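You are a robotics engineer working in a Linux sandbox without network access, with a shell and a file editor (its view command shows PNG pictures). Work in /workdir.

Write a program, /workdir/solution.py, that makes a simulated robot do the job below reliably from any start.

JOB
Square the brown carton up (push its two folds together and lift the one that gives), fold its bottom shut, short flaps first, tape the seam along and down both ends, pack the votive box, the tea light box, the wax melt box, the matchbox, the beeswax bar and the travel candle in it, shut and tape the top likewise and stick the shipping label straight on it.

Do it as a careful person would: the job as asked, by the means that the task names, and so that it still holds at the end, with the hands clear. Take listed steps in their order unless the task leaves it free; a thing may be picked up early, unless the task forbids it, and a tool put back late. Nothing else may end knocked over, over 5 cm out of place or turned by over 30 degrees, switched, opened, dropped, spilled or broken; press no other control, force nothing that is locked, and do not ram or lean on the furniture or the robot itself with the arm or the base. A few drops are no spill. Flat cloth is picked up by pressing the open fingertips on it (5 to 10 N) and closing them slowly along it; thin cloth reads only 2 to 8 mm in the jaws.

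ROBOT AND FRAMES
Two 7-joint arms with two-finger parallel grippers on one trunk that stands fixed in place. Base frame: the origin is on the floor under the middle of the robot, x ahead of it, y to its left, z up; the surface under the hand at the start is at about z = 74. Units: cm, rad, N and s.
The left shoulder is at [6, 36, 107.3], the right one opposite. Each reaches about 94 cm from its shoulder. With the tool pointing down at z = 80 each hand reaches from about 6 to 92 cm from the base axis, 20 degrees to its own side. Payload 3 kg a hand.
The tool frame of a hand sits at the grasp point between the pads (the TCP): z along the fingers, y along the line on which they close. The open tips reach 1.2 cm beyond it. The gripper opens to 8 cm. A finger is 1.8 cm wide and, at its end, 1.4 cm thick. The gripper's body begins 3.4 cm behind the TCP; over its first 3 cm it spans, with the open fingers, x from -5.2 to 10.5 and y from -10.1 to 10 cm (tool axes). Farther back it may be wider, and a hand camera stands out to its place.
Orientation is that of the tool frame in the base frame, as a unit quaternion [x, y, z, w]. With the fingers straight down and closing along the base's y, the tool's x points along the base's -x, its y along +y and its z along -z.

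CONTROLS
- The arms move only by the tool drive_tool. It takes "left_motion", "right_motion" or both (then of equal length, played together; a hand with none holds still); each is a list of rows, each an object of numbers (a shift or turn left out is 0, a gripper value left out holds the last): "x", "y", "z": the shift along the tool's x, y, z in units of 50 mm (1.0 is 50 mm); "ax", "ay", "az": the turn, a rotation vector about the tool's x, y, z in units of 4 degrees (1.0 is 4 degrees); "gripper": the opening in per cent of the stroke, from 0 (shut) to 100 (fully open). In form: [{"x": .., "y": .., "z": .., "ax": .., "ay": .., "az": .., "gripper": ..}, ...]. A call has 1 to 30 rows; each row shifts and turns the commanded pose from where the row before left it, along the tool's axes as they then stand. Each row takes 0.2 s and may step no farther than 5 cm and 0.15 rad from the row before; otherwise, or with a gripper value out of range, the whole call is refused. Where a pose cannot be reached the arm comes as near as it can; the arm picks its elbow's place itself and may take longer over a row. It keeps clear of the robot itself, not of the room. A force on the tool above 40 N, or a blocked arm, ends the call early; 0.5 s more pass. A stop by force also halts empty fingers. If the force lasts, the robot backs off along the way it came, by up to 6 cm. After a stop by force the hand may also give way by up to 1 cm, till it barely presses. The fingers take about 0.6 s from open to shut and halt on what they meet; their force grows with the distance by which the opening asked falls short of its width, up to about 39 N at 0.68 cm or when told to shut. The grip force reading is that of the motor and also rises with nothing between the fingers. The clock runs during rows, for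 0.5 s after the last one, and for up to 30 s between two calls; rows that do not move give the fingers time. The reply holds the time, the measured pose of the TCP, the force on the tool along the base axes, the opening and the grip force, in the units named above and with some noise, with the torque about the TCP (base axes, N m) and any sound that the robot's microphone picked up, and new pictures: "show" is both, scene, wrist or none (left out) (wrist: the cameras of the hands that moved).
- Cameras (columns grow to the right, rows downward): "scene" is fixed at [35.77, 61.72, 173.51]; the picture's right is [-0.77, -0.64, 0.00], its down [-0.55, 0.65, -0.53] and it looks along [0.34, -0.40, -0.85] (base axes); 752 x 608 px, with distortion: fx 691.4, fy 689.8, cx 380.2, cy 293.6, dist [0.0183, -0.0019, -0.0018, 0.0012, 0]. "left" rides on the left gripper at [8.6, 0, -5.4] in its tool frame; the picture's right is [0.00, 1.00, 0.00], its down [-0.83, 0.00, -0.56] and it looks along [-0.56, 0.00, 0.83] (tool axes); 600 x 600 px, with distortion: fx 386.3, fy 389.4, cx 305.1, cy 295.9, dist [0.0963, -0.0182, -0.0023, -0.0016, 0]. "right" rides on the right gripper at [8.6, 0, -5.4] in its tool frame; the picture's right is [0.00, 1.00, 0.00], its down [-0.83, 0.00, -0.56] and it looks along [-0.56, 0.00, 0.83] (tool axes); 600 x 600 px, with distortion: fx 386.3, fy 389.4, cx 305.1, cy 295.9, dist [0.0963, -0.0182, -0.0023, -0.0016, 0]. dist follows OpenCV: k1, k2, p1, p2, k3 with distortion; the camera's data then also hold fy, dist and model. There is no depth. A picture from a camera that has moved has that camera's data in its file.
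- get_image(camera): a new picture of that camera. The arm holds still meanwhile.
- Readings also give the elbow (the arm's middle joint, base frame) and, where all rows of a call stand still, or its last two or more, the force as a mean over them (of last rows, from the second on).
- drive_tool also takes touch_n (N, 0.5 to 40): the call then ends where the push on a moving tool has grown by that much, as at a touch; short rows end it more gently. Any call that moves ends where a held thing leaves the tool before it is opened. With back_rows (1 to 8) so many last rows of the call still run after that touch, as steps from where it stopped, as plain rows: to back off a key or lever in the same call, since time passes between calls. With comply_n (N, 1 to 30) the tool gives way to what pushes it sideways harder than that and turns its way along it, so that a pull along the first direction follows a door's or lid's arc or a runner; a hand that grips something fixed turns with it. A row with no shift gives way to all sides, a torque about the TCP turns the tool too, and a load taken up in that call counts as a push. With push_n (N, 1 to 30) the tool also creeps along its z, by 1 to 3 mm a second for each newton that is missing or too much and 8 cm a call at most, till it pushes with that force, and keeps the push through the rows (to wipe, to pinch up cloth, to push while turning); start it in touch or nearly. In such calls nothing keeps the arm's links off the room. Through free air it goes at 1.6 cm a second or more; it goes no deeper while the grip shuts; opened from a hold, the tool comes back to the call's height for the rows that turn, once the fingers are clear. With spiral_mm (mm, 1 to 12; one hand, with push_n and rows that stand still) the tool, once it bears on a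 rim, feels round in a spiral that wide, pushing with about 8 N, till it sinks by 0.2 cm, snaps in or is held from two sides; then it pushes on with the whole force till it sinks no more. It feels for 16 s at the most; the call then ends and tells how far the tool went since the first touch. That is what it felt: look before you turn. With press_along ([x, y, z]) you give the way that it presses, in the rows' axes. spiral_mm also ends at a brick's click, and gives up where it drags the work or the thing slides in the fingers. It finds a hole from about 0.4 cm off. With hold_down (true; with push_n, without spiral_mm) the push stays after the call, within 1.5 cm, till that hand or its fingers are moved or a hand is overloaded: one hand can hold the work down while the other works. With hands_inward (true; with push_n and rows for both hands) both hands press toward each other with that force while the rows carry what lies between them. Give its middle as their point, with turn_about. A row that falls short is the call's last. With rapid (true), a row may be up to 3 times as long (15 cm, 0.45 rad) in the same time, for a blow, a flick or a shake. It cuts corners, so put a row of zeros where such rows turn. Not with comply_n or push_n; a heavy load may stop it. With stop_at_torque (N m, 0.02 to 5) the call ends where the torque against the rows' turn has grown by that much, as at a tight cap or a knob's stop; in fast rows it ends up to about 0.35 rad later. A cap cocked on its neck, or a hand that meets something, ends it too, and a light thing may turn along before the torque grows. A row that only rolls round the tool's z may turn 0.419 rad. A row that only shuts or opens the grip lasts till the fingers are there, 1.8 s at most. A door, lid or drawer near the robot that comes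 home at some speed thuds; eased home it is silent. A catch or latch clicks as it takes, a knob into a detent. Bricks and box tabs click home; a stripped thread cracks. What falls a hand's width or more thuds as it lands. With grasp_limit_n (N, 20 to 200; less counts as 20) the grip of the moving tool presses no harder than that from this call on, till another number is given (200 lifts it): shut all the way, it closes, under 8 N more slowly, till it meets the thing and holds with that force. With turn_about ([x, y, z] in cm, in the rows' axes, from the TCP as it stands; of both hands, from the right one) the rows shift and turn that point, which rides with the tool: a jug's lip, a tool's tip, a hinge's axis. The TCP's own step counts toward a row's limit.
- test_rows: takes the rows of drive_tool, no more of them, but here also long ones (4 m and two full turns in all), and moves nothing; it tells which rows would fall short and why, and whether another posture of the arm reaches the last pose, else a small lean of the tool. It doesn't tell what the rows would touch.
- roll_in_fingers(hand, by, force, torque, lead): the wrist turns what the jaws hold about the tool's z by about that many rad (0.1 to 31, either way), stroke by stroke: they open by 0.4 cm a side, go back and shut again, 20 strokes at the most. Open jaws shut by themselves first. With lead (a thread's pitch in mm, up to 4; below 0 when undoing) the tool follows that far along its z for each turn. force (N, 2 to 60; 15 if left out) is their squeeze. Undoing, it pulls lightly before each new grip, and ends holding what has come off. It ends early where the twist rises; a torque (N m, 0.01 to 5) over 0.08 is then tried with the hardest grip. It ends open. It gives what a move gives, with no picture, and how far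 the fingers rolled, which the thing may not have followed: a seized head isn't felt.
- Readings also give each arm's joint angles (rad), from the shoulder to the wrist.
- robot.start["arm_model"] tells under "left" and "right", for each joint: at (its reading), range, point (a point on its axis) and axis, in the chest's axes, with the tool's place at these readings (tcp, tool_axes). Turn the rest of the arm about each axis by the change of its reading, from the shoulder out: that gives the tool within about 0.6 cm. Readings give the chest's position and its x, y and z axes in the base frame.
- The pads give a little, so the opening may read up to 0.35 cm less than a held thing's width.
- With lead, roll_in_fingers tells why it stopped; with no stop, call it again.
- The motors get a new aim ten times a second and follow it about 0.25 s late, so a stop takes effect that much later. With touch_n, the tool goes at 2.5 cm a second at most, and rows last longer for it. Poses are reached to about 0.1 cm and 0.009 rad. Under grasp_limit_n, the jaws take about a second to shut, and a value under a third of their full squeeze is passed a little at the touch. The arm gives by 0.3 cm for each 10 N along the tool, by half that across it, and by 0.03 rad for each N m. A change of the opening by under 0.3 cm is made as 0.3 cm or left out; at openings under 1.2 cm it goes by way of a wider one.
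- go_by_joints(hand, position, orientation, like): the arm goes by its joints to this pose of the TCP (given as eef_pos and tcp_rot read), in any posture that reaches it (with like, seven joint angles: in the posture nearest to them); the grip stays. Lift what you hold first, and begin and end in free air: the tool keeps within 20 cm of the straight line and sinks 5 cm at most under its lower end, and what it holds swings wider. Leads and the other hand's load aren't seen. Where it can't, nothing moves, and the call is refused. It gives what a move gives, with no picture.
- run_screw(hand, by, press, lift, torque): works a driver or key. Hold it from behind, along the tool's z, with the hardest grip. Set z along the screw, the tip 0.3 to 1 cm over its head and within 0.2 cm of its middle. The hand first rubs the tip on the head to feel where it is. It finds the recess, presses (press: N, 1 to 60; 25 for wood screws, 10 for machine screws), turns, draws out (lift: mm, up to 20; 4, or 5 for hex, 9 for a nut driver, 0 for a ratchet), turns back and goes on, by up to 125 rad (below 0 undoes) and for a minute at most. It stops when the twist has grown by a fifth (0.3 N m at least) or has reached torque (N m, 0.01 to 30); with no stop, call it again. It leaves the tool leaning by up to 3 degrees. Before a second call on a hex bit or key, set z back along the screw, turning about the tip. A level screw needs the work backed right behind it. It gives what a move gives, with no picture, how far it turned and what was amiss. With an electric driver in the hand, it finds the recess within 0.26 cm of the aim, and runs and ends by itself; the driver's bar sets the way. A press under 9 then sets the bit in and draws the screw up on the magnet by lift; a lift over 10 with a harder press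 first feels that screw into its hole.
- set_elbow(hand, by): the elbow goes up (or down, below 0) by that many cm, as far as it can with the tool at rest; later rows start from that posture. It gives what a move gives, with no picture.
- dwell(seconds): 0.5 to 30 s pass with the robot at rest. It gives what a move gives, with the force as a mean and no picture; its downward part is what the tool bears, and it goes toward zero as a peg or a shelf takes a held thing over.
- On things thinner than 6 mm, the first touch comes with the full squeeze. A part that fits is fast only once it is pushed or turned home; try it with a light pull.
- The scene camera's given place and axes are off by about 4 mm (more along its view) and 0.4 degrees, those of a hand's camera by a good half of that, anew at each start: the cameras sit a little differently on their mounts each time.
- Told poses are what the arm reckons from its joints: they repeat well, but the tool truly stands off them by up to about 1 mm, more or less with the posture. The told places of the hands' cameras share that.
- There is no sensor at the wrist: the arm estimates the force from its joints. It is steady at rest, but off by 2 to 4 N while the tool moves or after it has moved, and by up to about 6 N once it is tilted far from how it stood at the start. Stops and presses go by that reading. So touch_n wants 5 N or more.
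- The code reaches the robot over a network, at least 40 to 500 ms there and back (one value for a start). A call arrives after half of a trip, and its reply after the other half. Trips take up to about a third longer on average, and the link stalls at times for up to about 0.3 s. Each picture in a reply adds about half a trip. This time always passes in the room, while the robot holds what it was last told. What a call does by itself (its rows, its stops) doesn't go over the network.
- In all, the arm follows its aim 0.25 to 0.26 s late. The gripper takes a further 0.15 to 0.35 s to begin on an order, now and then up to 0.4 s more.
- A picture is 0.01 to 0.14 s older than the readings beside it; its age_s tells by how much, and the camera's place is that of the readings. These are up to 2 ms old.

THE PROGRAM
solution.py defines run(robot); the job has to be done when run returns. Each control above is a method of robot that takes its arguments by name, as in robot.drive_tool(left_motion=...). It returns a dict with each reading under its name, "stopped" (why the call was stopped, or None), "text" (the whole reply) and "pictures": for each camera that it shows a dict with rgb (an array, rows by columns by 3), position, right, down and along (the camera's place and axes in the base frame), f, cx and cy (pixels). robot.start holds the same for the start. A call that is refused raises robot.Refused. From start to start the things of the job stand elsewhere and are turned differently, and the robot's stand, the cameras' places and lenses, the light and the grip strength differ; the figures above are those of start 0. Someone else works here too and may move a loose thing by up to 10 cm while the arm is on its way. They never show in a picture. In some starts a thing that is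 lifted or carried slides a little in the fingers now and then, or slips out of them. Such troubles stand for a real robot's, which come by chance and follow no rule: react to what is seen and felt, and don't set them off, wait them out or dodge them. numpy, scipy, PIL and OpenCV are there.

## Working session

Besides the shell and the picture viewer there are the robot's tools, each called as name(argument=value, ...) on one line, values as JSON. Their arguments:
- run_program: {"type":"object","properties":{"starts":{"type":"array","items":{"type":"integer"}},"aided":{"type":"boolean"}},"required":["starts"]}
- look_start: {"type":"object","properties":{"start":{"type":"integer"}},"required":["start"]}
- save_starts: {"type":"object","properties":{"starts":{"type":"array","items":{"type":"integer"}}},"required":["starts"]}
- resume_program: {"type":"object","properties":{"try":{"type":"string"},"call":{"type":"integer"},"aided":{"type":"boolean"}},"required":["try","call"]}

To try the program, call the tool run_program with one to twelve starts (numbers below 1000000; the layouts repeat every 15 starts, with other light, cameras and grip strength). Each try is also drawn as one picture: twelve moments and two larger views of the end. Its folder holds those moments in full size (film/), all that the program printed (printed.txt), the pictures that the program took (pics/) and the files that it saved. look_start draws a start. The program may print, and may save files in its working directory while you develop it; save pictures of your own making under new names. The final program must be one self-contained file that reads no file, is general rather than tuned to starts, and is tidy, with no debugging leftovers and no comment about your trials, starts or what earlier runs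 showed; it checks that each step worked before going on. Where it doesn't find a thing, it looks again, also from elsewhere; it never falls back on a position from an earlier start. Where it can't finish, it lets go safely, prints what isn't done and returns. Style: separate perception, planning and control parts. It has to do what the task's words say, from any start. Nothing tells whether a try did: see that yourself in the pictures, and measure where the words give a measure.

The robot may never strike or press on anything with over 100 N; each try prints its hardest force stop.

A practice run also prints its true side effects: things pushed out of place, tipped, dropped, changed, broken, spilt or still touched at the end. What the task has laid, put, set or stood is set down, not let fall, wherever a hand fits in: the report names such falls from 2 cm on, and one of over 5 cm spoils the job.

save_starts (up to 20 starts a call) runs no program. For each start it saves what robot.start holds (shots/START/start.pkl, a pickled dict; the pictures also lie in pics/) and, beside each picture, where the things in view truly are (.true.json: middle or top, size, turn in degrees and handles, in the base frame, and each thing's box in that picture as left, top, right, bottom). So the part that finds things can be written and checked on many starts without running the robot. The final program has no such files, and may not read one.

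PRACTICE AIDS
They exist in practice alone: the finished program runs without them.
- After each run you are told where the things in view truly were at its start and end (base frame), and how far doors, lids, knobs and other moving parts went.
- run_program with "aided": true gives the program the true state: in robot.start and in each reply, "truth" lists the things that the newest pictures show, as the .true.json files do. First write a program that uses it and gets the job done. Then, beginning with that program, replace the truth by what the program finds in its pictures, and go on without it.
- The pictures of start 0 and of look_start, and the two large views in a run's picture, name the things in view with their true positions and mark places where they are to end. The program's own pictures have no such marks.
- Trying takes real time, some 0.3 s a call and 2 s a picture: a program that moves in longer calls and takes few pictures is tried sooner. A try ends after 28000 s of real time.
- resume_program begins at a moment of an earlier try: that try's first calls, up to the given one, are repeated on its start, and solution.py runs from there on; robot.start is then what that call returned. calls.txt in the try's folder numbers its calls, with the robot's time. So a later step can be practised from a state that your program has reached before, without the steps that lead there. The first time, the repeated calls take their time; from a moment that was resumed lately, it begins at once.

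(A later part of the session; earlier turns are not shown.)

```bash
cd /workdir/dev; cat c_plan.py
```

```text
from a_core import *  #D


# ======================================================================================================================
# Planning: reach, clearance, and the poses of the hands in each step
# ======================================================================================================================

PARK = {LEFT: Pose([44, 46, 110], DOWN, 8), RIGHT: Pose([44, -36, 110], DOWN, 8)}


def spare_reach(hand, pose):
    """How much farther the arm could stretch at this pose."""
    along = pose.R[:, 2]
    wrist = pose.p - 21.0 * along - SHOULDER[hand]
    return 71.2 - math.hypot(np.linalg.norm(np.cross(wrist, along)) - 8.8, wrist @ along)


def forearm_end(hand, pose):
    along, wrist = pose.R[:, 2], pose.at(0, 0, -21)
    return wrist + 8.8 * unit(np.cross(along, np.cross(SHOULDER[hand] - wrist, along)))


def wrist_bend(hand, pose):
    """About how far the fingers point up from the line of the forearm, which they can by 27."""
    line, along = forearm_end(hand, pose) - SHOULDER[hand], pose.R[:, 2]
    length = np.linalg.norm(line)
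    forearm = math.acos(min((39.3 ** 2 + length ** 2 - 32.7 ** 2) / (2 * 39.3 * length), 1)) - math.asin(line[2] / length)
    return 12 + math.degrees(forearm - math.atan2(-along[2], along[:2] @ unit(line[:2])))


def lean(R):
    """Split a tool frame into the swing of its fingers from straight down (a rotation vector) and the camera's heading."""
    axis = np.cross(-Z, R[:, 2])
    swing = axis * math.atan2(np.linalg.norm(axis), -R[2, 2]) / max(np.linalg.norm(axis), 1e-9)
    return swing, bearing(Rotation.from_rotvec(-swing).apply(R[:, 0]))


def wrist_roll(hand, pose):
    """About how far the last joint stands from the middle of its range, which ends at 164 either way."""
    return wrap(lean(pose.R)[1] - bearing(pose.p - SHOULDER[hand]) - 135 * SIDE[hand])


def plain_posture(hand, pose):
    """Rough joint angles for the pose with the elbow up."""
    turn, roll = bearing(pose.p - SHOULDER[hand]), wrist_roll(hand, pose)
    return [-SIDE[hand] * turn, 0, 0, 126, 0, 57, SIDE[hand] * roll - 45]


def swing_over(hand, start, goal):
    """Waypoints from one pose to another that turn the hand the way its last joint allows."""
    (swing0, camera0), (swing1, _) = lean(start.R), lean(goal.R)
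    turn = (wrist_roll(hand, goal) + bearing(goal.p - SHOULDER[hand])
            - wrist_roll(hand, start) - bearing(start.p - SHOULDER[hand]))
    count = int(max(abs(turn), math.degrees(np.linalg.norm(swing1 - swing0))) / 22.4) + 1
    return [Pose(start.p + (goal.p - start.p) * share,
                 Rotation.from_rotvec(swing0 + (swing1 - swing0) * share).as_matrix() @ tool_axes(-Z, heading(camera0 + turn * share)),
                 goal.jaw) for share in np.arange(1, count + 1) / count]


def eye_pose(eye, target):
    """The open hand with its camera at `eye` and the target a little off the picture's middle, clear of the fingers."""
    sight = unit(np.subtract(target, eye))
    ahead = heading(bearing(sight))
    return Pose.placing([8.6, 0, -5.4], eye, rot(np.cross(Z, ahead), 24) @ tool_axes(sight, -ahead), 8)


def gap(points, others):
    return float(cKDTree(points).query(others)[0].min(initial=99))


def hand_gap(pose, jaw, points):
    """The least distance from the hand's parts to any of the points."""
    boxes, local = hand_boxes(jaw), pose.local(points)
    local = local[np.linalg.norm(local, axis=1) < 20]
    beyond = np.maximum(boxes[:, :1] - local, local - boxes[:, 1:])
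    return float((np.linalg.norm(np.maximum(beyond, 0), axis=2) + np.minimum(beyond.max(axis=2), 0)).min(initial=99))


def wrist_gap(hand, pose, points):
    """The least distance from the wrist and the forearm to any of the points."""
    wrist, inner = pose.at(0, 0, -21), forearm_end(hand, pose)
    back = unit(SHOULDER[hand] - inner)
    return min(float(np.linalg.norm(points - centre, axis=1).min(initial=99)) - radius
               for centre, radius in ((pose.at(0, 0, -14), 5), (wrist, 6), (inner, 7.5), (inner + 10 * back, 6), (inner + 20 * back, 5)))


def fold_fingers(carton, lane):
    """Both shut hands outside the folds of the nearly flat carton, `lane` along the tube from its middle."""
    axis, across, low = carton.axis, carton.across, TABLE + TIP + 0.1
    left, right = carton.hinge + lane * axis + (LONG + 1.7) * across, carton.fold(carton.skew) + lane * axis - 1.7 * across
    return {LEFT: Pose([*left[:2], low], tool_axes(-Z, across), 0),
            RIGHT: Pose([*right[:2], max(low + 0.05, right[2] - 0.4)], tool_axes(-Z, -across), 0)}


def plan_lane(carton, obstacles):
    """Where along the folds the fingers have most room: (merit, room, lane)."""
    choices = []
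    for lane in np.arange(-3, 3.1, 1.0):
        room = min(min(hand_gap(pose, 0, obstacles), spare_reach(hand, pose), 1.2) for hand, pose in fold_fingers(carton, lane).items())
        choices.append((room - abs(lane) / 15, room, lane))
    return max(choices)


def plan_drag(carton, obstacles):
    """The shift of the flat carton that leaves room for the fingers at both folds."""
    tree, body, choices = cKDTree(obstacles), cloud(carton.parts()), []
    present = tree.query(body)[0].min()
    for by in (left * Y - back * X for back in range(0, 13, 2) for left in range(-4, 5)):
        if carton.hinge[0] + by[0] > 60 or not by[0]:
            free = min(tree.query(body + share * by, distance_upper_bound=2)[0].min() for share in (0.5, 1))
            choices.append((plan_lane(carton.shifted(by), obstacles)[0] + min(free - min(present, 1), 0) - np.linalg.norm(by) / 40, by))
    return max(choices, key=lambda choice: choice[0])[1]


def brace_pose(carton):
    """The left fingers against the left fold, the hand leaning away from the wall that rises there."""
    corner = carton.hinge + (LONG - 0.4 + 0.5 * ramp(carton.skew, 45, 85)) * carton.across + 0.7 * Z
    return Pose.placing([-0.9, 0, TIP], corner, rot(carton.axis, -28) @ tool_axes(-Z, carton.across), 0)


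def hook_pose(carton, skew, sink=0.0):
    """The right hand over the raised fold: one fingertip on the back wall, the other outside the right wall."""
    across, tilt, half = carton.across, 20, 2.0
    fingers, closing = sin(tilt) * across - cos(tilt) * Z, cos(tilt) * across + sin(tilt) * Z
    inner, outer, fold = TIP * fingers + half * closing, TIP * fingers - half * closing, carton.fold(skew)
    height = fold[2] + CARD - sink - inner[2]
    drop = fold[2] - (height + outer[2])
    by_tip = (drop * cos(skew) - CARD) / sin(skew)
    by_pad = (drop + CARD / 2) * sin(tilt) / cos(tilt) - CARD * sin(skew)
    return Pose(fold * [1, 1, 0] + (min(by_tip, by_pad) - outer @ across) * across + height * Z, tool_axes(fingers, -carton.axis), 2 * half)


def brace_room(carton, lane, obstacles):
    brace = brace_pose(carton).shifted(lane * carton.axis)
    return min(hand_gap(brace.shifted(out * carton.across), 0, obstacles) for out in (0, 2))


def plan_creasing_lane(carton, obstacles):
    """Where along the tube the one hand has room to brace it, and the other can reach over."""
    def merit(lane):
        reach = spare_reach(RIGHT, hook_pose(carton, 137).shifted(lane * carton.axis))
        return min(brace_room(carton, lane, obstacles), 0.8) + min(reach, 0.8) - abs(lane) / 10

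    return max((-3, -2, -1, 0, 1, 2, 3), key=merit)


def plan_opening_shift(carton, lane, obstacles):
    """Where to slide the half-open carton, so that the right arm can take its fold all the way over."""
    choices = []
    for back in range(0, 11):
        for right in range(2, 15):
            by = -back * X - right * carton.across
            moved = carton.shifted(by, 35)
            room = min(gap(cloud(moved.parts() + moved.shifted(0, 137).parts()), obstacles), brace_room(moved, lane, obstacles))
            reach = spare_reach(RIGHT, hook_pose(moved, 137))
            if moved.hinge[0] > 60 or not back:
                choices.append((3 * min(room, 1.5) + min(reach, 4) - abs(moved.middle[0] - 67) / 8 - abs(moved.hinge[1] + 5) / 10, by))
    return max(choices, key=lambda choice: choice[0])[1]


def gun_grasp(gun, grip=GUN_GRASP):
    return Pose(gun.at(*ROLLER), gun.R) * grip


def gun_frame(roller, travel, slope):
    """The gun with its roller at a point, the handle leading and `slope` degrees above level."""
    u, v = -cos(slope) * travel - sin(slope) * Z, -sin(slope) * travel + cos(slope) * Z
    return Pose(roller, np.column_stack([u, v, np.cross(u, v)]))


def held_gun(hand, grip):
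    return [(hand * grip.inverse()).carry(part - ROLLER) for part in GUN_PARTS]


def carried_low(hand, grip, clearance):
    """The hand at the height where the gun in it clears the table by that much, and its body the feeder."""
    gun, body = np.vstack(held_gun(hand, grip)), hand.carry(box(*hand_boxes(0)[0]))
    return hand.shifted(max(TABLE + clearance - gun[:, 2].min(), LABEL_LEVEL + min(clearance, 2) - body[:, 2].min()) * Z)


def gun_turn(flat, raised, grip, clearance):
    """Low waypoints over the gun's place that turn the hand from `flat` to the orientation `raised`, with no swing to the right."""
    def right_end(hand):
        return np.vstack(held_gun(hand, grip))[:, 1].min()

    way, drawn_in = [], (flat.p[0] - 73) * X
    for share in np.linspace(0, 1, 10):
        camera = unit(flat.R[:, 0] + share * (raised[:, 0] - flat.R[:, 0]))
        fingers = flat.R[:, 2] + min(1.5 * share, 1) * (raised[:, 2] - flat.R[:, 2])
        hand = Pose(flat.p - min(2 * share, 1) * drawn_in, tool_axes(fingers - camera * (camera @ fingers), camera))
        way.append(carried_low(hand.shifted(max(right_end(flat) - right_end(hand), 0) * Y), grip, clearance))
    return way


def beside(top, hand):
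    """The hand moved sideways till the gun in it is clear of the carton's right wall."""
    return hand.shifted(min(-15 - top.local(hand.p)[1], 0) * top.R[:, 1])


def gun_cloud(gun):
    return cloud([gun.carry(part) for part in GUN_PARTS])


def carrying_grip(gun, place, obstacles):
    """The grip that lifts a stray gun by its handle and lays it at its place, with its merit."""
    grips = [Pose(GUN_GRASP.p, rot(Y, tilt) @ rot(Z, turn) @ DOWN, 6) for tilt in (0, -12, 12, -24) for turn in (0, 180)]
    ends = [(pose, np.vstack([obstacles, gun_cloud(pose)])) for pose in (gun, place)]
    merits = [min(judge_grip(gun_grasp(pose, grip), around, RIGHT) for pose, around in ends) for grip in grips]
    return max(merits), grips[np.argmax(np.minimum(merits, min(max(merits), 0.7)))]


def towed(gun, spots):
    """The gun's poses while its roller is drawn along the table through the spots, and its weight trails behind."""
    poses, weight = [gun], -2 * X
    for spot in spots:
        start = poses[-1].at(*ROLLER)
        for roller in np.linspace(start, [*spot, GUN_LEVEL], int(np.linalg.norm(spot - start[:2]) / 2) + 2)[1:]:
            poses.append(Pose.placing(ROLLER, roller, rot(Z, bearing(roller - poses[-1].at(*weight)) - bearing(ROLLER - weight))))
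    return poses


def plan_tow(gun, place, obstacles):
    """The hand's way that tows a stray gun by its roller to where its handle can be taken."""
    tree, outline, (x, y, _) = cKDTree(obstacles), cloud(GUN_PARTS)[::5], gun.at(*ROLLER)
    present, choices = min(tree.query(gun.carry(outline))[0].min(), 1), []
    for right in range(0, 21, 5):
        for end in ((x, y) for x in (58, 65, 72) for y in range(-12, -38, -5)):
            poses = towed(gun, np.array([(x, y - right), end]))
            free = min(tree.query(pose.carry(outline), distance_upper_bound=2)[0].min() for pose in poses[::2])
            if free > present - 0.3 and poses[-1].apart(gun) > 4:
                choices.append((min(carrying_grip(poses[-1], place, obstacles)[0], 1) + min(free, 2) / 4 - len(poses) / 50, poses))
    pinches = [Pose([0, 0, 2.6], rot(Z, turn) @ rot(Y, tilt) @ DOWN, 5.5) for tilt in (0, -15, 15, -30, 30) for turn in (-30, 150, 0, 180, -60, 120)]
    for _, poses in sorted(choices, key=lambda choice: -choice[0]):
        for pinch in pinches:
            way = [gun_grasp(pose, pinch) for pose in poses]
            rolls = [wrist_roll(RIGHT, pose) for pose in way]
            if np.abs(np.diff(rolls)).max() < 90 and all(judge_grip(pose, obstacles, RIGHT) > 0.2 for pose in way[::2]):
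                return way
    raise Failed("the tape gun lies out of reach")


def plan_station(gun, obstacles):
    """Where the carton is to stand: within reach of both arms, clear of the goods and of the hand that takes the gun."""
    def merit(spot):
        walls, flared = (cloud(StandingCarton(True, *spot, 0, 90, 0, flap, 0, flap).parts()) for flap in (0, -100))
        reach = spare_reach(RIGHT, gun_frame([spot[0] + LONG / 2 + 4, spot[1], TABLE + 5], -X, 87) * GUN_GRASP)
        return (min(gap(walls, obstacles), hand_gap(gun_grasp(gun), 6, walls), 4) + min(gap(flared, obstacles), 5) / 3
                + min(reach, 1.5) - abs(spot[0] - 63) / 4 - abs(spot[1] - 9) / 8)

    return Pose.level(*max(((x, y) for x in (61, 62, 63) for y in range(4, 15)), key=merit), TABLE, 0)


def on_flap(crease, inward, R, angle, reach):
    """The pose whose shut fingertips touch the outer face of a flap, `reach` from its crease."""
    along, normal = cos(angle) * Z + sin(angle) * inward, sin(angle) * Z - cos(angle) * inward
    bulge = np.abs(normal @ R[:, :2]) @ [0.9, 1.4]
    return Pose.placing([0, 0, TIP], crease + reach * along + (CARD + bulge) * normal, R, 0)


# The goods go into two stacks in the lane that the short flaps leave free, in this order. For each: its place across
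# the carton, its height over the floor, the lean of the hand, and how far off the good's middle the hand grips.
SLOTS = {TEA: (-0.8, 0.0, 25, 2.0), VOTIVE: (3.7, 0.0, 28, 0.0), CANDLE: (-4.2, 3.4, -5, 0.0),
         WAX: (3.2, 4.2, 18, 0.0), MATCHES: (-4.0, 7.1, 0, 0.0), BEESWAX: (3.3, 7.0, 10, 0.0)}


def slot_pose(carton, name):
    return carton.floor * Pose.level(0, *SLOTS[name][:2], 90)


def grip_on(name, tilt, offset=0.0, turn=0.0, roll=0.0):
    """The hand in the frame of a good, opened a little wider: leaning back from its camera by `tilt`, sideways by `roll`."""
    length, width, height = SIZE[name]
    skew = 0 if name == CANDLE else wrap(turn, 90)
    jaw = ((width if abs(wrap(turn, 180)) < 45 else length) + 1.8 * abs(sin(skew))) / cos(skew) + 2.0 + 2 * abs(sin(roll))
    level = max(height - (0.3 if name == TEA and offset > 0 else 0.7), TIP * cos(tilt) + 0.9 * abs(sin(tilt)) + (jaw / 2 + 1.4) * abs(sin(roll)) + 0.25)
    return Pose([*(offset * heading(turn - skew))[:2], level], rot(Z, turn) @ rot(X, roll) @ rot(Y, -tilt) @ tool_axes(-Z, X), jaw)


def judge_grip(pose, obstacles, hand=LEFT):
    """Above zero where the hand can take this grip; the larger, the more room it has."""
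    reach = spare_reach(hand, pose) - 0.6
    limits = min(max(reach, reach / 2), (156 - abs(wrist_roll(hand, pose))) / 20, 9.2 - pose.jaw, 1.0)
    if limits < -0.6:
        return limits
    lowest = pose.carry(np.vstack([box(*corners) for corners in hand_boxes(0)[:3]]))[:, 2].min()
    return min(limits, (28 - wrist_bend(hand, pose)) / 5, lowest - TABLE - 0.3, wrist_gap(hand, pose, obstacles) - 1,
               *(hand_gap(pose.backed(back), min(pose.jaw, 8), obstacles) - 0.3 for back in (0, 2.5, 5, 8)))


def packing_grip(name, good, obstacles):
    """The grip that takes the good just as it is to be set in the carton, with its merit."""
    grips = [grip_on(name, *SLOTS[name][2:], turn) for turn in range(0, 360, {CANDLE: 15, VOTIVE: 90}.get(name, 180))]
    merit, _, best = max((judge_grip(good * grip, obstacles), -abs(wrist_roll(LEFT, good * grip) + 30), k) for k, grip in enumerate(grips))
    return merit, grips[best]


def fetching_grip(name, good, obstacles):
    """The plainest grip that takes the good at all, with its merit."""
    choices, best = [], (-999, -9, None)
    for turn in range(0, 360, 15 if name == CANDLE else 90):
        end = -0.8 if name == CANDLE else 1.1 - SIZE[name][0 if turn % 180 == 0 else 1] / 2
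        for skew in [0] if name == CANDLE else [0, -12, 12, -24, 24]:
            shapes = [(tilt, offset, roll, 0) for tilt in (0, -10, -20, -27, 10, 20, 30, 40, 50) for offset in (0, end / 2, end) for roll in (0, -6, 6, -12, 12)]
            shapes += [(tilt, end - beyond, 0, beyond) for tilt in (40, 45, 50) for beyond in (0.4, 0.8, 1.2, 1.6)]
            choices += [(abs(tilt) / 60 + abs(skew) / 20 + abs(offset) / 5 + abs(roll) / 16 + 2 * beyond ** 2, tilt, offset, turn + skew, roll)
                        for tilt, offset, roll, beyond in shapes]
    for cost, *shape in sorted(choices):
        if 1 - cost < best[0]:
            break
        grip = grip_on(name, *shape)
        merit = judge_grip(good * grip, obstacles)
        best = max(best, (min(merit, 0.3) * 8 - 2.4 + merit - cost, merit, grip), key=lambda choice: choice[0])
    return best[1:]


def goods_cloud(goods, but=None):
    return cloud([pose.carry(good_shape(name)) for name, pose in goods.items() if name != but])


def packed_after(name, goods):
    return {other: pose for other, pose in goods.items() if list(SLOTS).index(other) > list(SLOTS).index(name)}


def awkward_goods(goods, fixed):
    """Those that cannot be taken for packing when their turn comes."""
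    return [name for name in SLOTS if name in goods
            and packing_grip(name, goods[name], np.vstack([fixed, goods_cloud(packed_after(name, goods))]))[0] < 0.3]


def hidden_goods(goods, fixed):
    """Those that cannot even be fetched when their turn comes."""
    return [name for name in awkward_goods(goods, fixed)
            if fetching_grip(name, goods[name], np.vstack([fixed, goods_cloud(packed_after(name, goods))]))[0] < 0.6]


def plan_staging(name, goods, grip, fixed, table_end):
    """A free place on the table where a good can be set down from this grip and be taken up again for packing."""
    obstacles = np.vstack([fixed, goods_cloud(goods, name)])
    left_by_then = np.vstack([fixed, goods_cloud(packed_after(name, goods))])
    tree, roll = cKDTree(obstacles[:, :2]), wrist_roll(LEFT, goods[name] * grip)
    clearance = {(x, y): tree.query((x, y))[0] for x in np.arange(58, 82, 1.5) for y in np.arange(min(table_end - 6, 68), 26, -1.5)}
    spots = sorted((spot for spot in clearance if clearance[spot] > SIZE[name][1] / 2 + 1.2),
                   key=lambda spot: abs(spot[0] - 66) / 12 + abs(spot[1] - 48) / 20 - min(clearance[spot], 8))
    allowed = set(awkward_goods(goods, fixed)) - {name}

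    def free_places(room, count):
        for spot in spots[:count]:
            places = [Pose.level(*spot, TABLE, goods[name].yaw + turn) for turn in range(0, 360, 20)]
            for place in sorted(places, key=lambda place: abs(wrist_roll(LEFT, place * grip) - roll)):
                if tree.query(goods_cloud({name: place})[:, :2])[0].min() > 1.2 and judge_grip(place * grip, obstacles) > min(room, 9.1 - grip.jaw):
                    yield place

    for room, count, hindered in ((0.6, 40, allowed), (0.1, 150, allowed), (0.1, 300, set(goods))):
        for place in free_places(room, count):
            if packing_grip(name, place, left_by_then)[0] > room + 0.3 and set(awkward_goods({**goods, name: place}, fixed)) <= hindered:
                return place
    return next(free_places(0.3, 300), None) if name in hidden_goods(goods, fixed) else None


def plan_fetch(awkward, goods, present, reserved, table_end):
    """Which good to move, by which grip and where to: an awkward one, or else a neighbour that is in its way."""
    def grip_for(name, without=None):
        return fetching_grip(name, goods[name], np.vstack([present, goods_cloud({n: goods[n] for n in goods if n != without}, name)]))

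    choices = [(name, *grip_for(name)) for name in awkward]
    name, merit, _ = max(choices, key=lambda choice: choice[1])
    if merit < 0.3:
        neighbours = [n for n in goods if n not in awkward and np.linalg.norm(goods[n].p - goods[name].p) < 15]
        choices += [(n, *grip_for(n)) for n in neighbours if grip_for(name, n)[0] > merit + 0.2]
    for name, merit, grip in sorted(choices, key=lambda choice: -choice[1]):
        place = merit > -0.5 and plan_staging(name, goods, grip, np.vstack([present, reserved]), table_end)
        if place:
            return name, grip, place
    return None


# The right hand points nearly level for the label, which it can only with the forearm rolled over: elbow out, or in.
LABEL_POSTURES = [-60, 60, 55, 120, -135, 30, 0], [68, 62, -62, 120, 135, 35, -170]
LABEL_PLACE = Pose.level(0, -3.5, 0, 0)


def label_axes(forward, pitch):
    return tool_axes(cos(pitch) * forward - sin(pitch) * Z, np.cross(forward, Z))


def label_pinch(label):
    """The hand on the label's free end, which it bends up as it shuts."""
    R = label_axes(label.R[:, 0], 40)
    return Pose(label.at(2.85 - LABEL_LENGTH / 2, 0, 0.3) - 1.85 * R[:, 2], R, 4.8)


def laying_pose(place, slope):
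    """The hand that holds the label's near end up at a slope, while its far end touches its place."""
    e1, length = place.R[:, 0], 10.35 - 0.6 * ramp(slope, 35, 14) ** 2
    return Pose(place.at(LABEL_LENGTH / 2 + 0.3, 0, 0) + length * (sin(slope) * Z - cos(slope) * e1), label_axes(e1, 50 + 8 * ramp(slope, 35, 18)))
```

```bash
cd /workdir/dev; sed -n 1,330p d_control.py
```

```text
from c_plan import *  #D
from b_see import reported_pose  #D
from dbg2 import *  #D


# ======================================================================================================================
# Control: pose-level moves on top of the robot's controls, and the skills that are made of them
# ======================================================================================================================

class Arms:
    """Both hands. `aim` is the pose that each was last told, from which the next rows start."""

    def __init__(self, robot):
        self.robot, self.reply, self.sounds = robot, robot.start, []
        self.aim = {hand: self.pose(hand) for hand in HANDS}

    def call(self, control, **arguments):
        """Call a control of the robot and note what the microphone picked up."""
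        try:
            reply = getattr(self.robot, control)(**arguments)
        except self.robot.Refused as why:
            raise Stopped(f"{control} was refused: {why}") from why
        finally:  #D
            count(control)  #D
        for line in reply["text"].splitlines():
            if line.startswith("heard:"):
                self.sounds += line[len("heard:"):].replace(",", " ").split()
        return reply

    def pose(self, hand):
        return reported_pose(self.reply, hand)

    def force(self, hand):
        return np.array(self.reply[hand + "_force"], float)

    def torque(self, hand):
        return np.array(self.reply[hand + "_torque"], float)

    def jaw(self, hand):
        return self.reply[hand + "_gripper_width"]

    def heard(self):
        """The sounds since this was last asked."""
        sounds, self.sounds = self.sounds, []
        return sounds

    def picture(self, hand):
        """A new picture, together with the latest readings."""
        return {**self.reply, **self.call("get_image", camera=hand)}

    def forget_aim(self, hand):
        self.aim[hand] = self.pose(hand)

    def _rows(self, hand, poses):
        rows, last = [], self.aim[hand]
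        for pose in poses:
            shift = last.local(pose.p) / 5
            spin = Rotation.from_matrix(last.R.T @ pose.R).as_rotvec() / math.radians(4)
            row = dict(zip(("x", "y", "z", "ax", "ay", "az"), map(float, np.r_[shift, spin])))
            if pose.jaw is not None:
                row["gripper"] = float(np.clip(pose.jaw * 12.5, 0, 100))
            rows.append(row)
            last = pose
        return rows

    def _fill(self, ways, step, turn):
        """Subdivide the hands' waypoints alike, so that no row is longer than asked."""
        filled, last = {hand: [] for hand in ways}, dict(self.aim)
        for k in range(max(map(len, ways.values()))):
            goal = {hand: way[min(k, len(way) - 1)] for hand, way in ways.items()}
            rows = max(math.ceil(max(np.linalg.norm(goal[h].p - last[h].p) / step,
                                     turn_between(last[h].R, goal[h].R) / turn, 1) - 1e-6) for h in ways)
            for hand in ways:
                filled[hand] += [between(last[hand], goal[hand], (i + 1) / rows) for i in range(rows)]
            last = goal
        return filled

    def follow(self, ways, step=4.0, turn=7.5, **options):
        """Drive each hand through its waypoints; gives why that ended early, or None."""
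        ways = self._fill(ways, step, turn)
        for first in range(0, max(map(len, ways.values())), 30):
            part = {hand: way[first:first + 30] for hand, way in ways.items()}
            self.reply = self.call("drive_tool", **{h + "_motion": self._rows(h, w) for h, w in part.items()}, **options)
            why = self.reply["stopped"] or next((line for line in self.reply["text"].splitlines() if "out of reach" in line), None)
            for hand, way in part.items():
                self.aim[hand] = self.pose(hand) if why or "push_n" in options else way[-1].opened(None)
            if why:
                note(self, why)  #D
                return why
        return None

    def drive(self, ways, **options):
        """As follow, where an early end is a failure."""
        why = self.follow(ways, **options)
        if why:
            raise Stopped(why)

    def move(self, hand, *poses, **options):
        self.drive({hand: list(poses)}, **options)

    def shift(self, hand, by, **options):
        self.move(hand, self.aim[hand].shifted(by), **options)

    def press(self, hand, poses, force, toward, **options):
        """Follow the poses while pushing in a base-frame direction."""
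        along = [float(v) for v in self.aim[hand].R.T @ unit(toward)]
        self.move(hand, *poses, push_n=force, press_along=along, **options)

    def travel(self, ways, **options):
        """A move through free air that ends exactly at its goals."""
        self.drive(ways, **options)
        for hand in ways:
            self.forget_aim(hand)
        off = {hand: way[-1:] for hand, way in ways.items() if way[-1].apart(self.aim[hand]) > 0.2}
        if off:
            self.drive(off)
        for hand, way in ways.items():
            if way[-1].apart(self.pose(hand)) > 1:
                self.forget_aim(hand)
                raise Stopped(f"the {hand} hand does not reach {np.round(way[-1].p)}")

    def swing(self, ways, **options):
        """As travel, with the wrists turning toward the first waypoints the way that they can."""
        self.travel({hand: swing_over(hand, self.aim[hand], way[0]) + way[1:] for hand, way in ways.items()}, **options)

    def reaches(self, hand, poses):
        """Whether the arm could go through these poses from its present posture."""
        return "fall short" not in self.call("test_rows", **{hand + "_motion": self._rows(hand, poses)})["text"]

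    def _go_by_joints(self, hand, pose, posture):
        try:
            self.reply = self.call("go_by_joints", hand=hand, position=pose.p.tolist(),
                                   orientation=Rotation.from_matrix(pose.R).as_quat().tolist(), like=np.radians(posture).tolist())
        except Stopped as why:
            note(self, why)  #D
            return self.swing({hand: [pose]})
        self.forget_aim(hand)
        if self.reply["stopped"]:
            raise Stopped(self.reply["stopped"])

    def jump(self, hand, pose, posture=None):
        """Take the empty hand through high, free air to a pose, and the arm to a posture: a plain one if none is given.

        A twisted arm swings wide as it unwinds, so it does that on its own side.
        """
        if posture is None and np.degrees(np.abs(self.reply[hand + "_joint angles"]))[[2, 4]].max() > 75:
            say("~", end="")  #D
            self.follow({hand: [Pose(PARK[hand].p, self.aim[hand].R)]})
            self._go_by_joints(hand, PARK[hand], plain_posture(hand, PARK[hand]))
        self._go_by_joints(hand, pose, posture or plain_posture(hand, pose))
        if pose.jaw is not None and abs(self.jaw(hand) - pose.jaw) > 0.5:
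            self.set_jaw(hand, pose.jaw)

    def set_jaw(self, hand, width, **options):
        self.follow({hand: [self.aim[hand].opened(width)]}, **options)

    def rise(self, height, hands=HANDS):
        """Lift the hands that are below that height, and draw them in a little if they are stretched out."""
        ways = {}
        for hand in hands:
            if self.aim[hand].p[2] < height - 1:
                goal = self.aim[hand].at_height(height)
                ways[hand] = [goal.shifted(max(0, 3 - spare_reach(hand, goal)) * unit(SHOULDER[hand] - goal.p))]
        why = ways and self.follow(ways)
        if why and self.reply["stopped"]:
            raise Stopped(why)


def drag_flat_carton(arms, carton, by):
    """Slide the flat carton under the open fingertips of the left hand."""
    pose = Pose(carton.middle * [1, 1, 0] + (TABLE + 1.3 + TIP) * Z, tool_axes(-Z, -carton.axis), 8)
    arms.swing({LEFT: [pose.shifted(15 * Z), pose.shifted(0.5 * Z)]})
    arms.press(LEFT, [arms.aim[LEFT]] * 8, 14, -Z)
    arms.press(LEFT, [arms.aim[LEFT].shifted(by)], 14, -Z, step=0.5)
    arms.shift(LEFT, 3 * Z, step=1)


def open_folds(arms, carton, fingers, by):
    """Push the folds together, lift the right one, slide the carton `by`, and take its walls up to square."""
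    axis, across = carton.axis, carton.across

    def raise_fold(start, end, force):
        way = [arms.aim[RIGHT].shifted(carton.fold(skew) - carton.fold(start)) for skew in sweep(start, end, 2)]
        arms.press(RIGHT, way, force, across)
        if (arms.aim[RIGHT].p - way[-1].p) @ across > 3.5:
            raise Failed("the fold slipped off the fingers")

    def at_fold(skew):
        lane = (fingers[RIGHT].p - carton.hinge) @ axis
        return Pose(carton.fold(skew) + by + lane * axis - across + (0.6 - ramp(skew, 50, 80)) * Z, fingers[RIGHT].R)

    outside = {hand: pose.shifted(0.35 * SIDE[hand] * across) for hand, pose in fingers.items()}
    arms.travel({hand: [pose.shifted(2 * Z)] for hand, pose in outside.items()})
    arms.drive({hand: [pose] for hand, pose in outside.items()}, step=0.4)
    arms.drive({LEFT: [fingers[LEFT].shifted(-0.3 * across)], RIGHT: [fingers[RIGHT].shifted(1.3 * across)]}, step=0.5)
    skew = carton.skew
    if skew < 6:
        arms.press(RIGHT, [arms.aim[RIGHT]] * 12, 29, across)
        arms.press(RIGHT, [arms.aim[RIGHT].shifted(2 * Z)], 29, across, step=0.15)
        skew = 8.5
    raise_fold(skew, max(skew + 2, 22), 16)
    raise_fold(max(skew + 2, 22), 46, 9)
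    arms.shift(LEFT, 0.3 * Z, step=0.2)
    arms.drive({hand: [arms.aim[hand].shifted(by)] for hand in HANDS}, step=1)
    upright = arms.aim[LEFT]
    arms.move(LEFT, *[upright.turned(axis, -tilt, upright.at(-0.9, 0, TIP)).shifted(max(0, 1.8 * sin(tilt) - 0.25) * Z - 1.2 * sin(tilt) * across)
                      for tilt in sweep(0, 28, 4)])
    arms.move(RIGHT, *map(at_fold, sweep(50, 92, 2)))
    arms.move(RIGHT, *map(at_fold, sweep(92, 46, 3)))
    arms.drive({LEFT: [arms.aim[LEFT].shifted(2 * across + 6 * Z)], RIGHT: [arms.aim[RIGHT].shifted(6 * Z - 3 * across)]}, step=2)


def set_creases(arms, carton, lane, confirm):
    """Take the raised fold far over to the left, so that the walls spring back to square."""
    across, brace = carton.across, brace_pose(carton).shifted(lane * carton.axis)
    carton = carton.shifted(lane * carton.axis - 0.2 * across)

    def arc(start, end, sink):
        return [hook_pose(carton, skew, sink) for skew in sweep(start, end, 2.5)]

    def pressed(start, end, force):
        off = arms.aim[RIGHT].p - hook_pose(carton, start).p
        arms.press(RIGHT, [pose.shifted(off) for pose in arc(start, end, 0)], force, -Z)

    # The walls give at a touch, so the one fingertip first presses them down a little: then the other is sure to be under the fold.
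    first = carton.skew - 9
    hook = hook_pose(carton, first, 0.4)
    arms.swing({LEFT: [brace.shifted(22 * Z + 3 * across), brace.shifted(8 * Z + 2 * across)],
                RIGHT: [hook.shifted(16 * Z - 1.5 * across), hook.shifted(10 * Z - 1.5 * across)]})
    confirm()
    arms.drive({LEFT: [brace.shifted(0.3 * Z + 1.5 * across)], RIGHT: [hook.shifted(4 * Z - 1.2 * across)]}, step=2)
    arms.move(LEFT, brace, step=0.4)
    arms.move(RIGHT, hook.shifted(-1.2 * across), hook.shifted(-0.3 * across), step=0.5)
    arms.move(RIGHT, *[hook_pose(carton, skew, 0.4 - 0.3 * ramp(skew, first, first + 15)) for skew in sweep(first, 78, 2.5)])
    arms.press(RIGHT, [arms.aim[RIGHT]] * 6, 22, -Z)
    arms.shift(LEFT, 2.0 * across + 0.3 * Z, step=0.5)
    pressed(78, 94, 22)
    summit = arms.aim[RIGHT].p[2] + SHORT * (1 - sin(94))
    arms.move(LEFT, *[arms.aim[LEFT].shifted(by) for by in (2 * across + 6 * Z, 12 * across + 14 * Z, 24 * across + 26 * Z - 6 * X)])
    # Unbraced, the carton may slide under the push; how far the fold has sunk tells how far it has really gone over.
    for _ in range(5):
        pressed(94, 100, 22)
        sunk = summit - arms.aim[RIGHT].p[2]
        say(f"sunk{sunk:.2f}")  #D
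        if sunk > 0.3:
            break
    else:
        raise Failed("the carton slides instead of folding over")
    skew = min(90 + math.degrees(math.acos(1 - sunk / SHORT)), 118)
    say(f"slid{(arms.aim[RIGHT].p - hook_pose(carton, skew).p) @ across:.1f},{(arms.aim[RIGHT].p - hook_pose(carton, skew).p)[2]:.1f}")  #D
    off = arms.aim[RIGHT].p - hook_pose(carton, skew).p
    carton, high = carton.shifted(off @ across * across), max(off[2] - 0.2, 0)
    arms.move(RIGHT, *arc(skew, 120, 0.1 - high), *arc(120, 137, -high))
    arms.move(RIGHT, *arc(137, 110, -high), *arc(110, 95, -0.2 - high))
    arms.shift(RIGHT, Z - 2 * across, step=0.4)
    arms.shift(RIGHT, 5 * Z)


def stand_up(arms, carton, station, confirm):
    """Pinch the upper bottom flap of the lying tube, let the tube hang from it, and stand it on its top flaps."""
    axis, across, e1, e2 = carton.axis, carton.across, station.R[:, 0], station.R[:, 1]
    crease = carton.fold(carton.skew) + LONG / 2 * across + CARD / 2 * Z - DEPTH / 2 * axis
    pinch = Pose(crease - (FLAP - 1.8) * axis, tool_axes(axis, -across), 5)
    arms.swing({RIGHT: [pinch.shifted(14 * Z - 9 * axis), pinch.shifted(-6 * axis)]})
    confirm()
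    arms.move(RIGHT, pinch, step=1.5)
    arms.set_jaw(RIGHT, 0)
    arms.shift(RIGHT, 16 * Z, step=2)
    crease = station.at(-SHORT / 2 * cos(carton.skew), -SHORT / 2, FLAP + DEPTH)
    stood = Pose(crease + (FLAP - 1.8) * Z - CARD / 2 * e2, tool_axes(-Z, -e1))
    hanging = stood.turned(e1, 3, crease)
    arms.move(RIGHT, Pose(arms.aim[RIGHT].p, tool_axes(-Z, -across)), hanging.shifted(7.5 * Z), step=2, turn=6)
    arms.move(RIGHT, hanging.shifted(0.1 * Z), stood, step=0.8, turn=3)
    arms.set_jaw(RIGHT, 4)
    arms.shift(RIGHT, 8 * Z)


def fold_short_flaps(arms, carton, confirm):
    """Bend both short flaps far in, so that they stay nearly shut."""
    rim, (e1, e2, _) = carton.rim, carton.rim.R.T
    first = {LEFT: carton.flaps[FAR_FLAP] - 18, RIGHT: carton.flaps[NEAR_FLAP] - 18}

    def touch(hand, angle):
        end, tilt, yaw = (1, 14 * ramp(angle, 20, 90) - 2, 35) if hand == LEFT else (-1, 38, 30)
        R = rot(e2, end * tilt) @ tool_axes(-Z, end * (cos(yaw) * e2 + sin(yaw) * e1))
        return on_flap(rim.at(end * LONG / 2, -end * 0.8, -0.4), -end * e1, R, max(angle, first[hand]), 5.4 - ramp(angle, 10, 70))

    ready, start = {hand: touch(hand, first[hand]) for hand in HANDS}, min(first.values())
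    aside = {LEFT: 18 * e2 - 3 * e1, RIGHT: -18 * e2}
    arms.swing({hand: [pose.shifted(8 * Z + aside[hand]), pose.shifted(6 * Z)] for hand, pose in ready.items()})
    confirm()
    arms.drive({hand: [pose] for hand, pose in ready.items()}, step=2)
    arms.drive({hand: [touch(hand, angle) for angle in (*sweep(start, 135, 5), *sweep(135, 55, 6))] for hand in HANDS})
    arms.drive({LEFT: [arms.aim[LEFT].shifted(12 * Z - 2 * e1)], RIGHT: [arms.aim[RIGHT].shifted(12 * Z - 12 * e1)]})


def shut_long_flaps(arms, carton, confirm):
    """Shut the long flaps and leave the left hand holding both down.

    They would jam on the corners of the short flaps, so the left hand keeps those flat till the right flap is over them.
    """
    rim, (e1, e2, _) = carton.rim, carton.rim.R.T
    left, right = carton.flaps[[LEFT_FLAP, RIGHT_FLAP]]
    hold = Pose.placing([0, 0, TIP], rim.at(0, 3.6, -0.3), rot(e1, -4) @ tool_axes(-Z, e2), 8)
    pinch = Pose(rim.at(-LONG / 2 + 0.7, -SHORT / 2 - CARD / 2, 6), tool_axes(e1, Z))

    def rolled(angle):
        return pinch.turned(e1, -angle, rim.at(0, -SHORT / 2, 0))

    def straddle(angle, reach=4.2):
        out = -(reach if angle > 0 else FLAP) * sin(angle)
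        touch = rim.at(-2, SHORT / 2 + CARD * cos(angle) + out, reach * cos(angle) + CARD * sin(angle))
        return Pose.placing([0, 0, TIP], touch - 4 * e2, rot(e2, 18) @ tool_axes(-Z, -e1), 8)

    first = rolled(right).opened(4.5)
    arms.swing({LEFT: [hold.shifted(15 * Z)], RIGHT: [first.shifted(-9 * e1 + 10 * Z - 6 * e2), first.shifted(-7 * e1 + 3 * Z)]})
    confirm()
    if max(left, right) < 22:
        arms.move(LEFT, hold.shifted(4 * Z), hold, step=1.5)
    arms.move(RIGHT, first.shifted(-5 * e1), first, step=2)
    arms.set_jaw(RIGHT, 0)
    arms.move(RIGHT, *map(rolled, sweep(right, 50, 5)))
    ready = straddle(left).shifted(1.8 * e2)
    arms.move(LEFT, hold.shifted(12 * Z), ready.shifted(8 * Z))
    arms.move(RIGHT, *map(rolled, sweep(50, 73, 5)))
    arms.move(LEFT, ready, step=2)
    arms.move(LEFT, *map(straddle, sweep(left - 5, 72, 5)))
    arms.set_jaw(RIGHT, 1.6)
    arms.shift(RIGHT, -6 * e1, step=1.5)
    arms.move(LEFT, *map(straddle, (78, 85, 90)))
```

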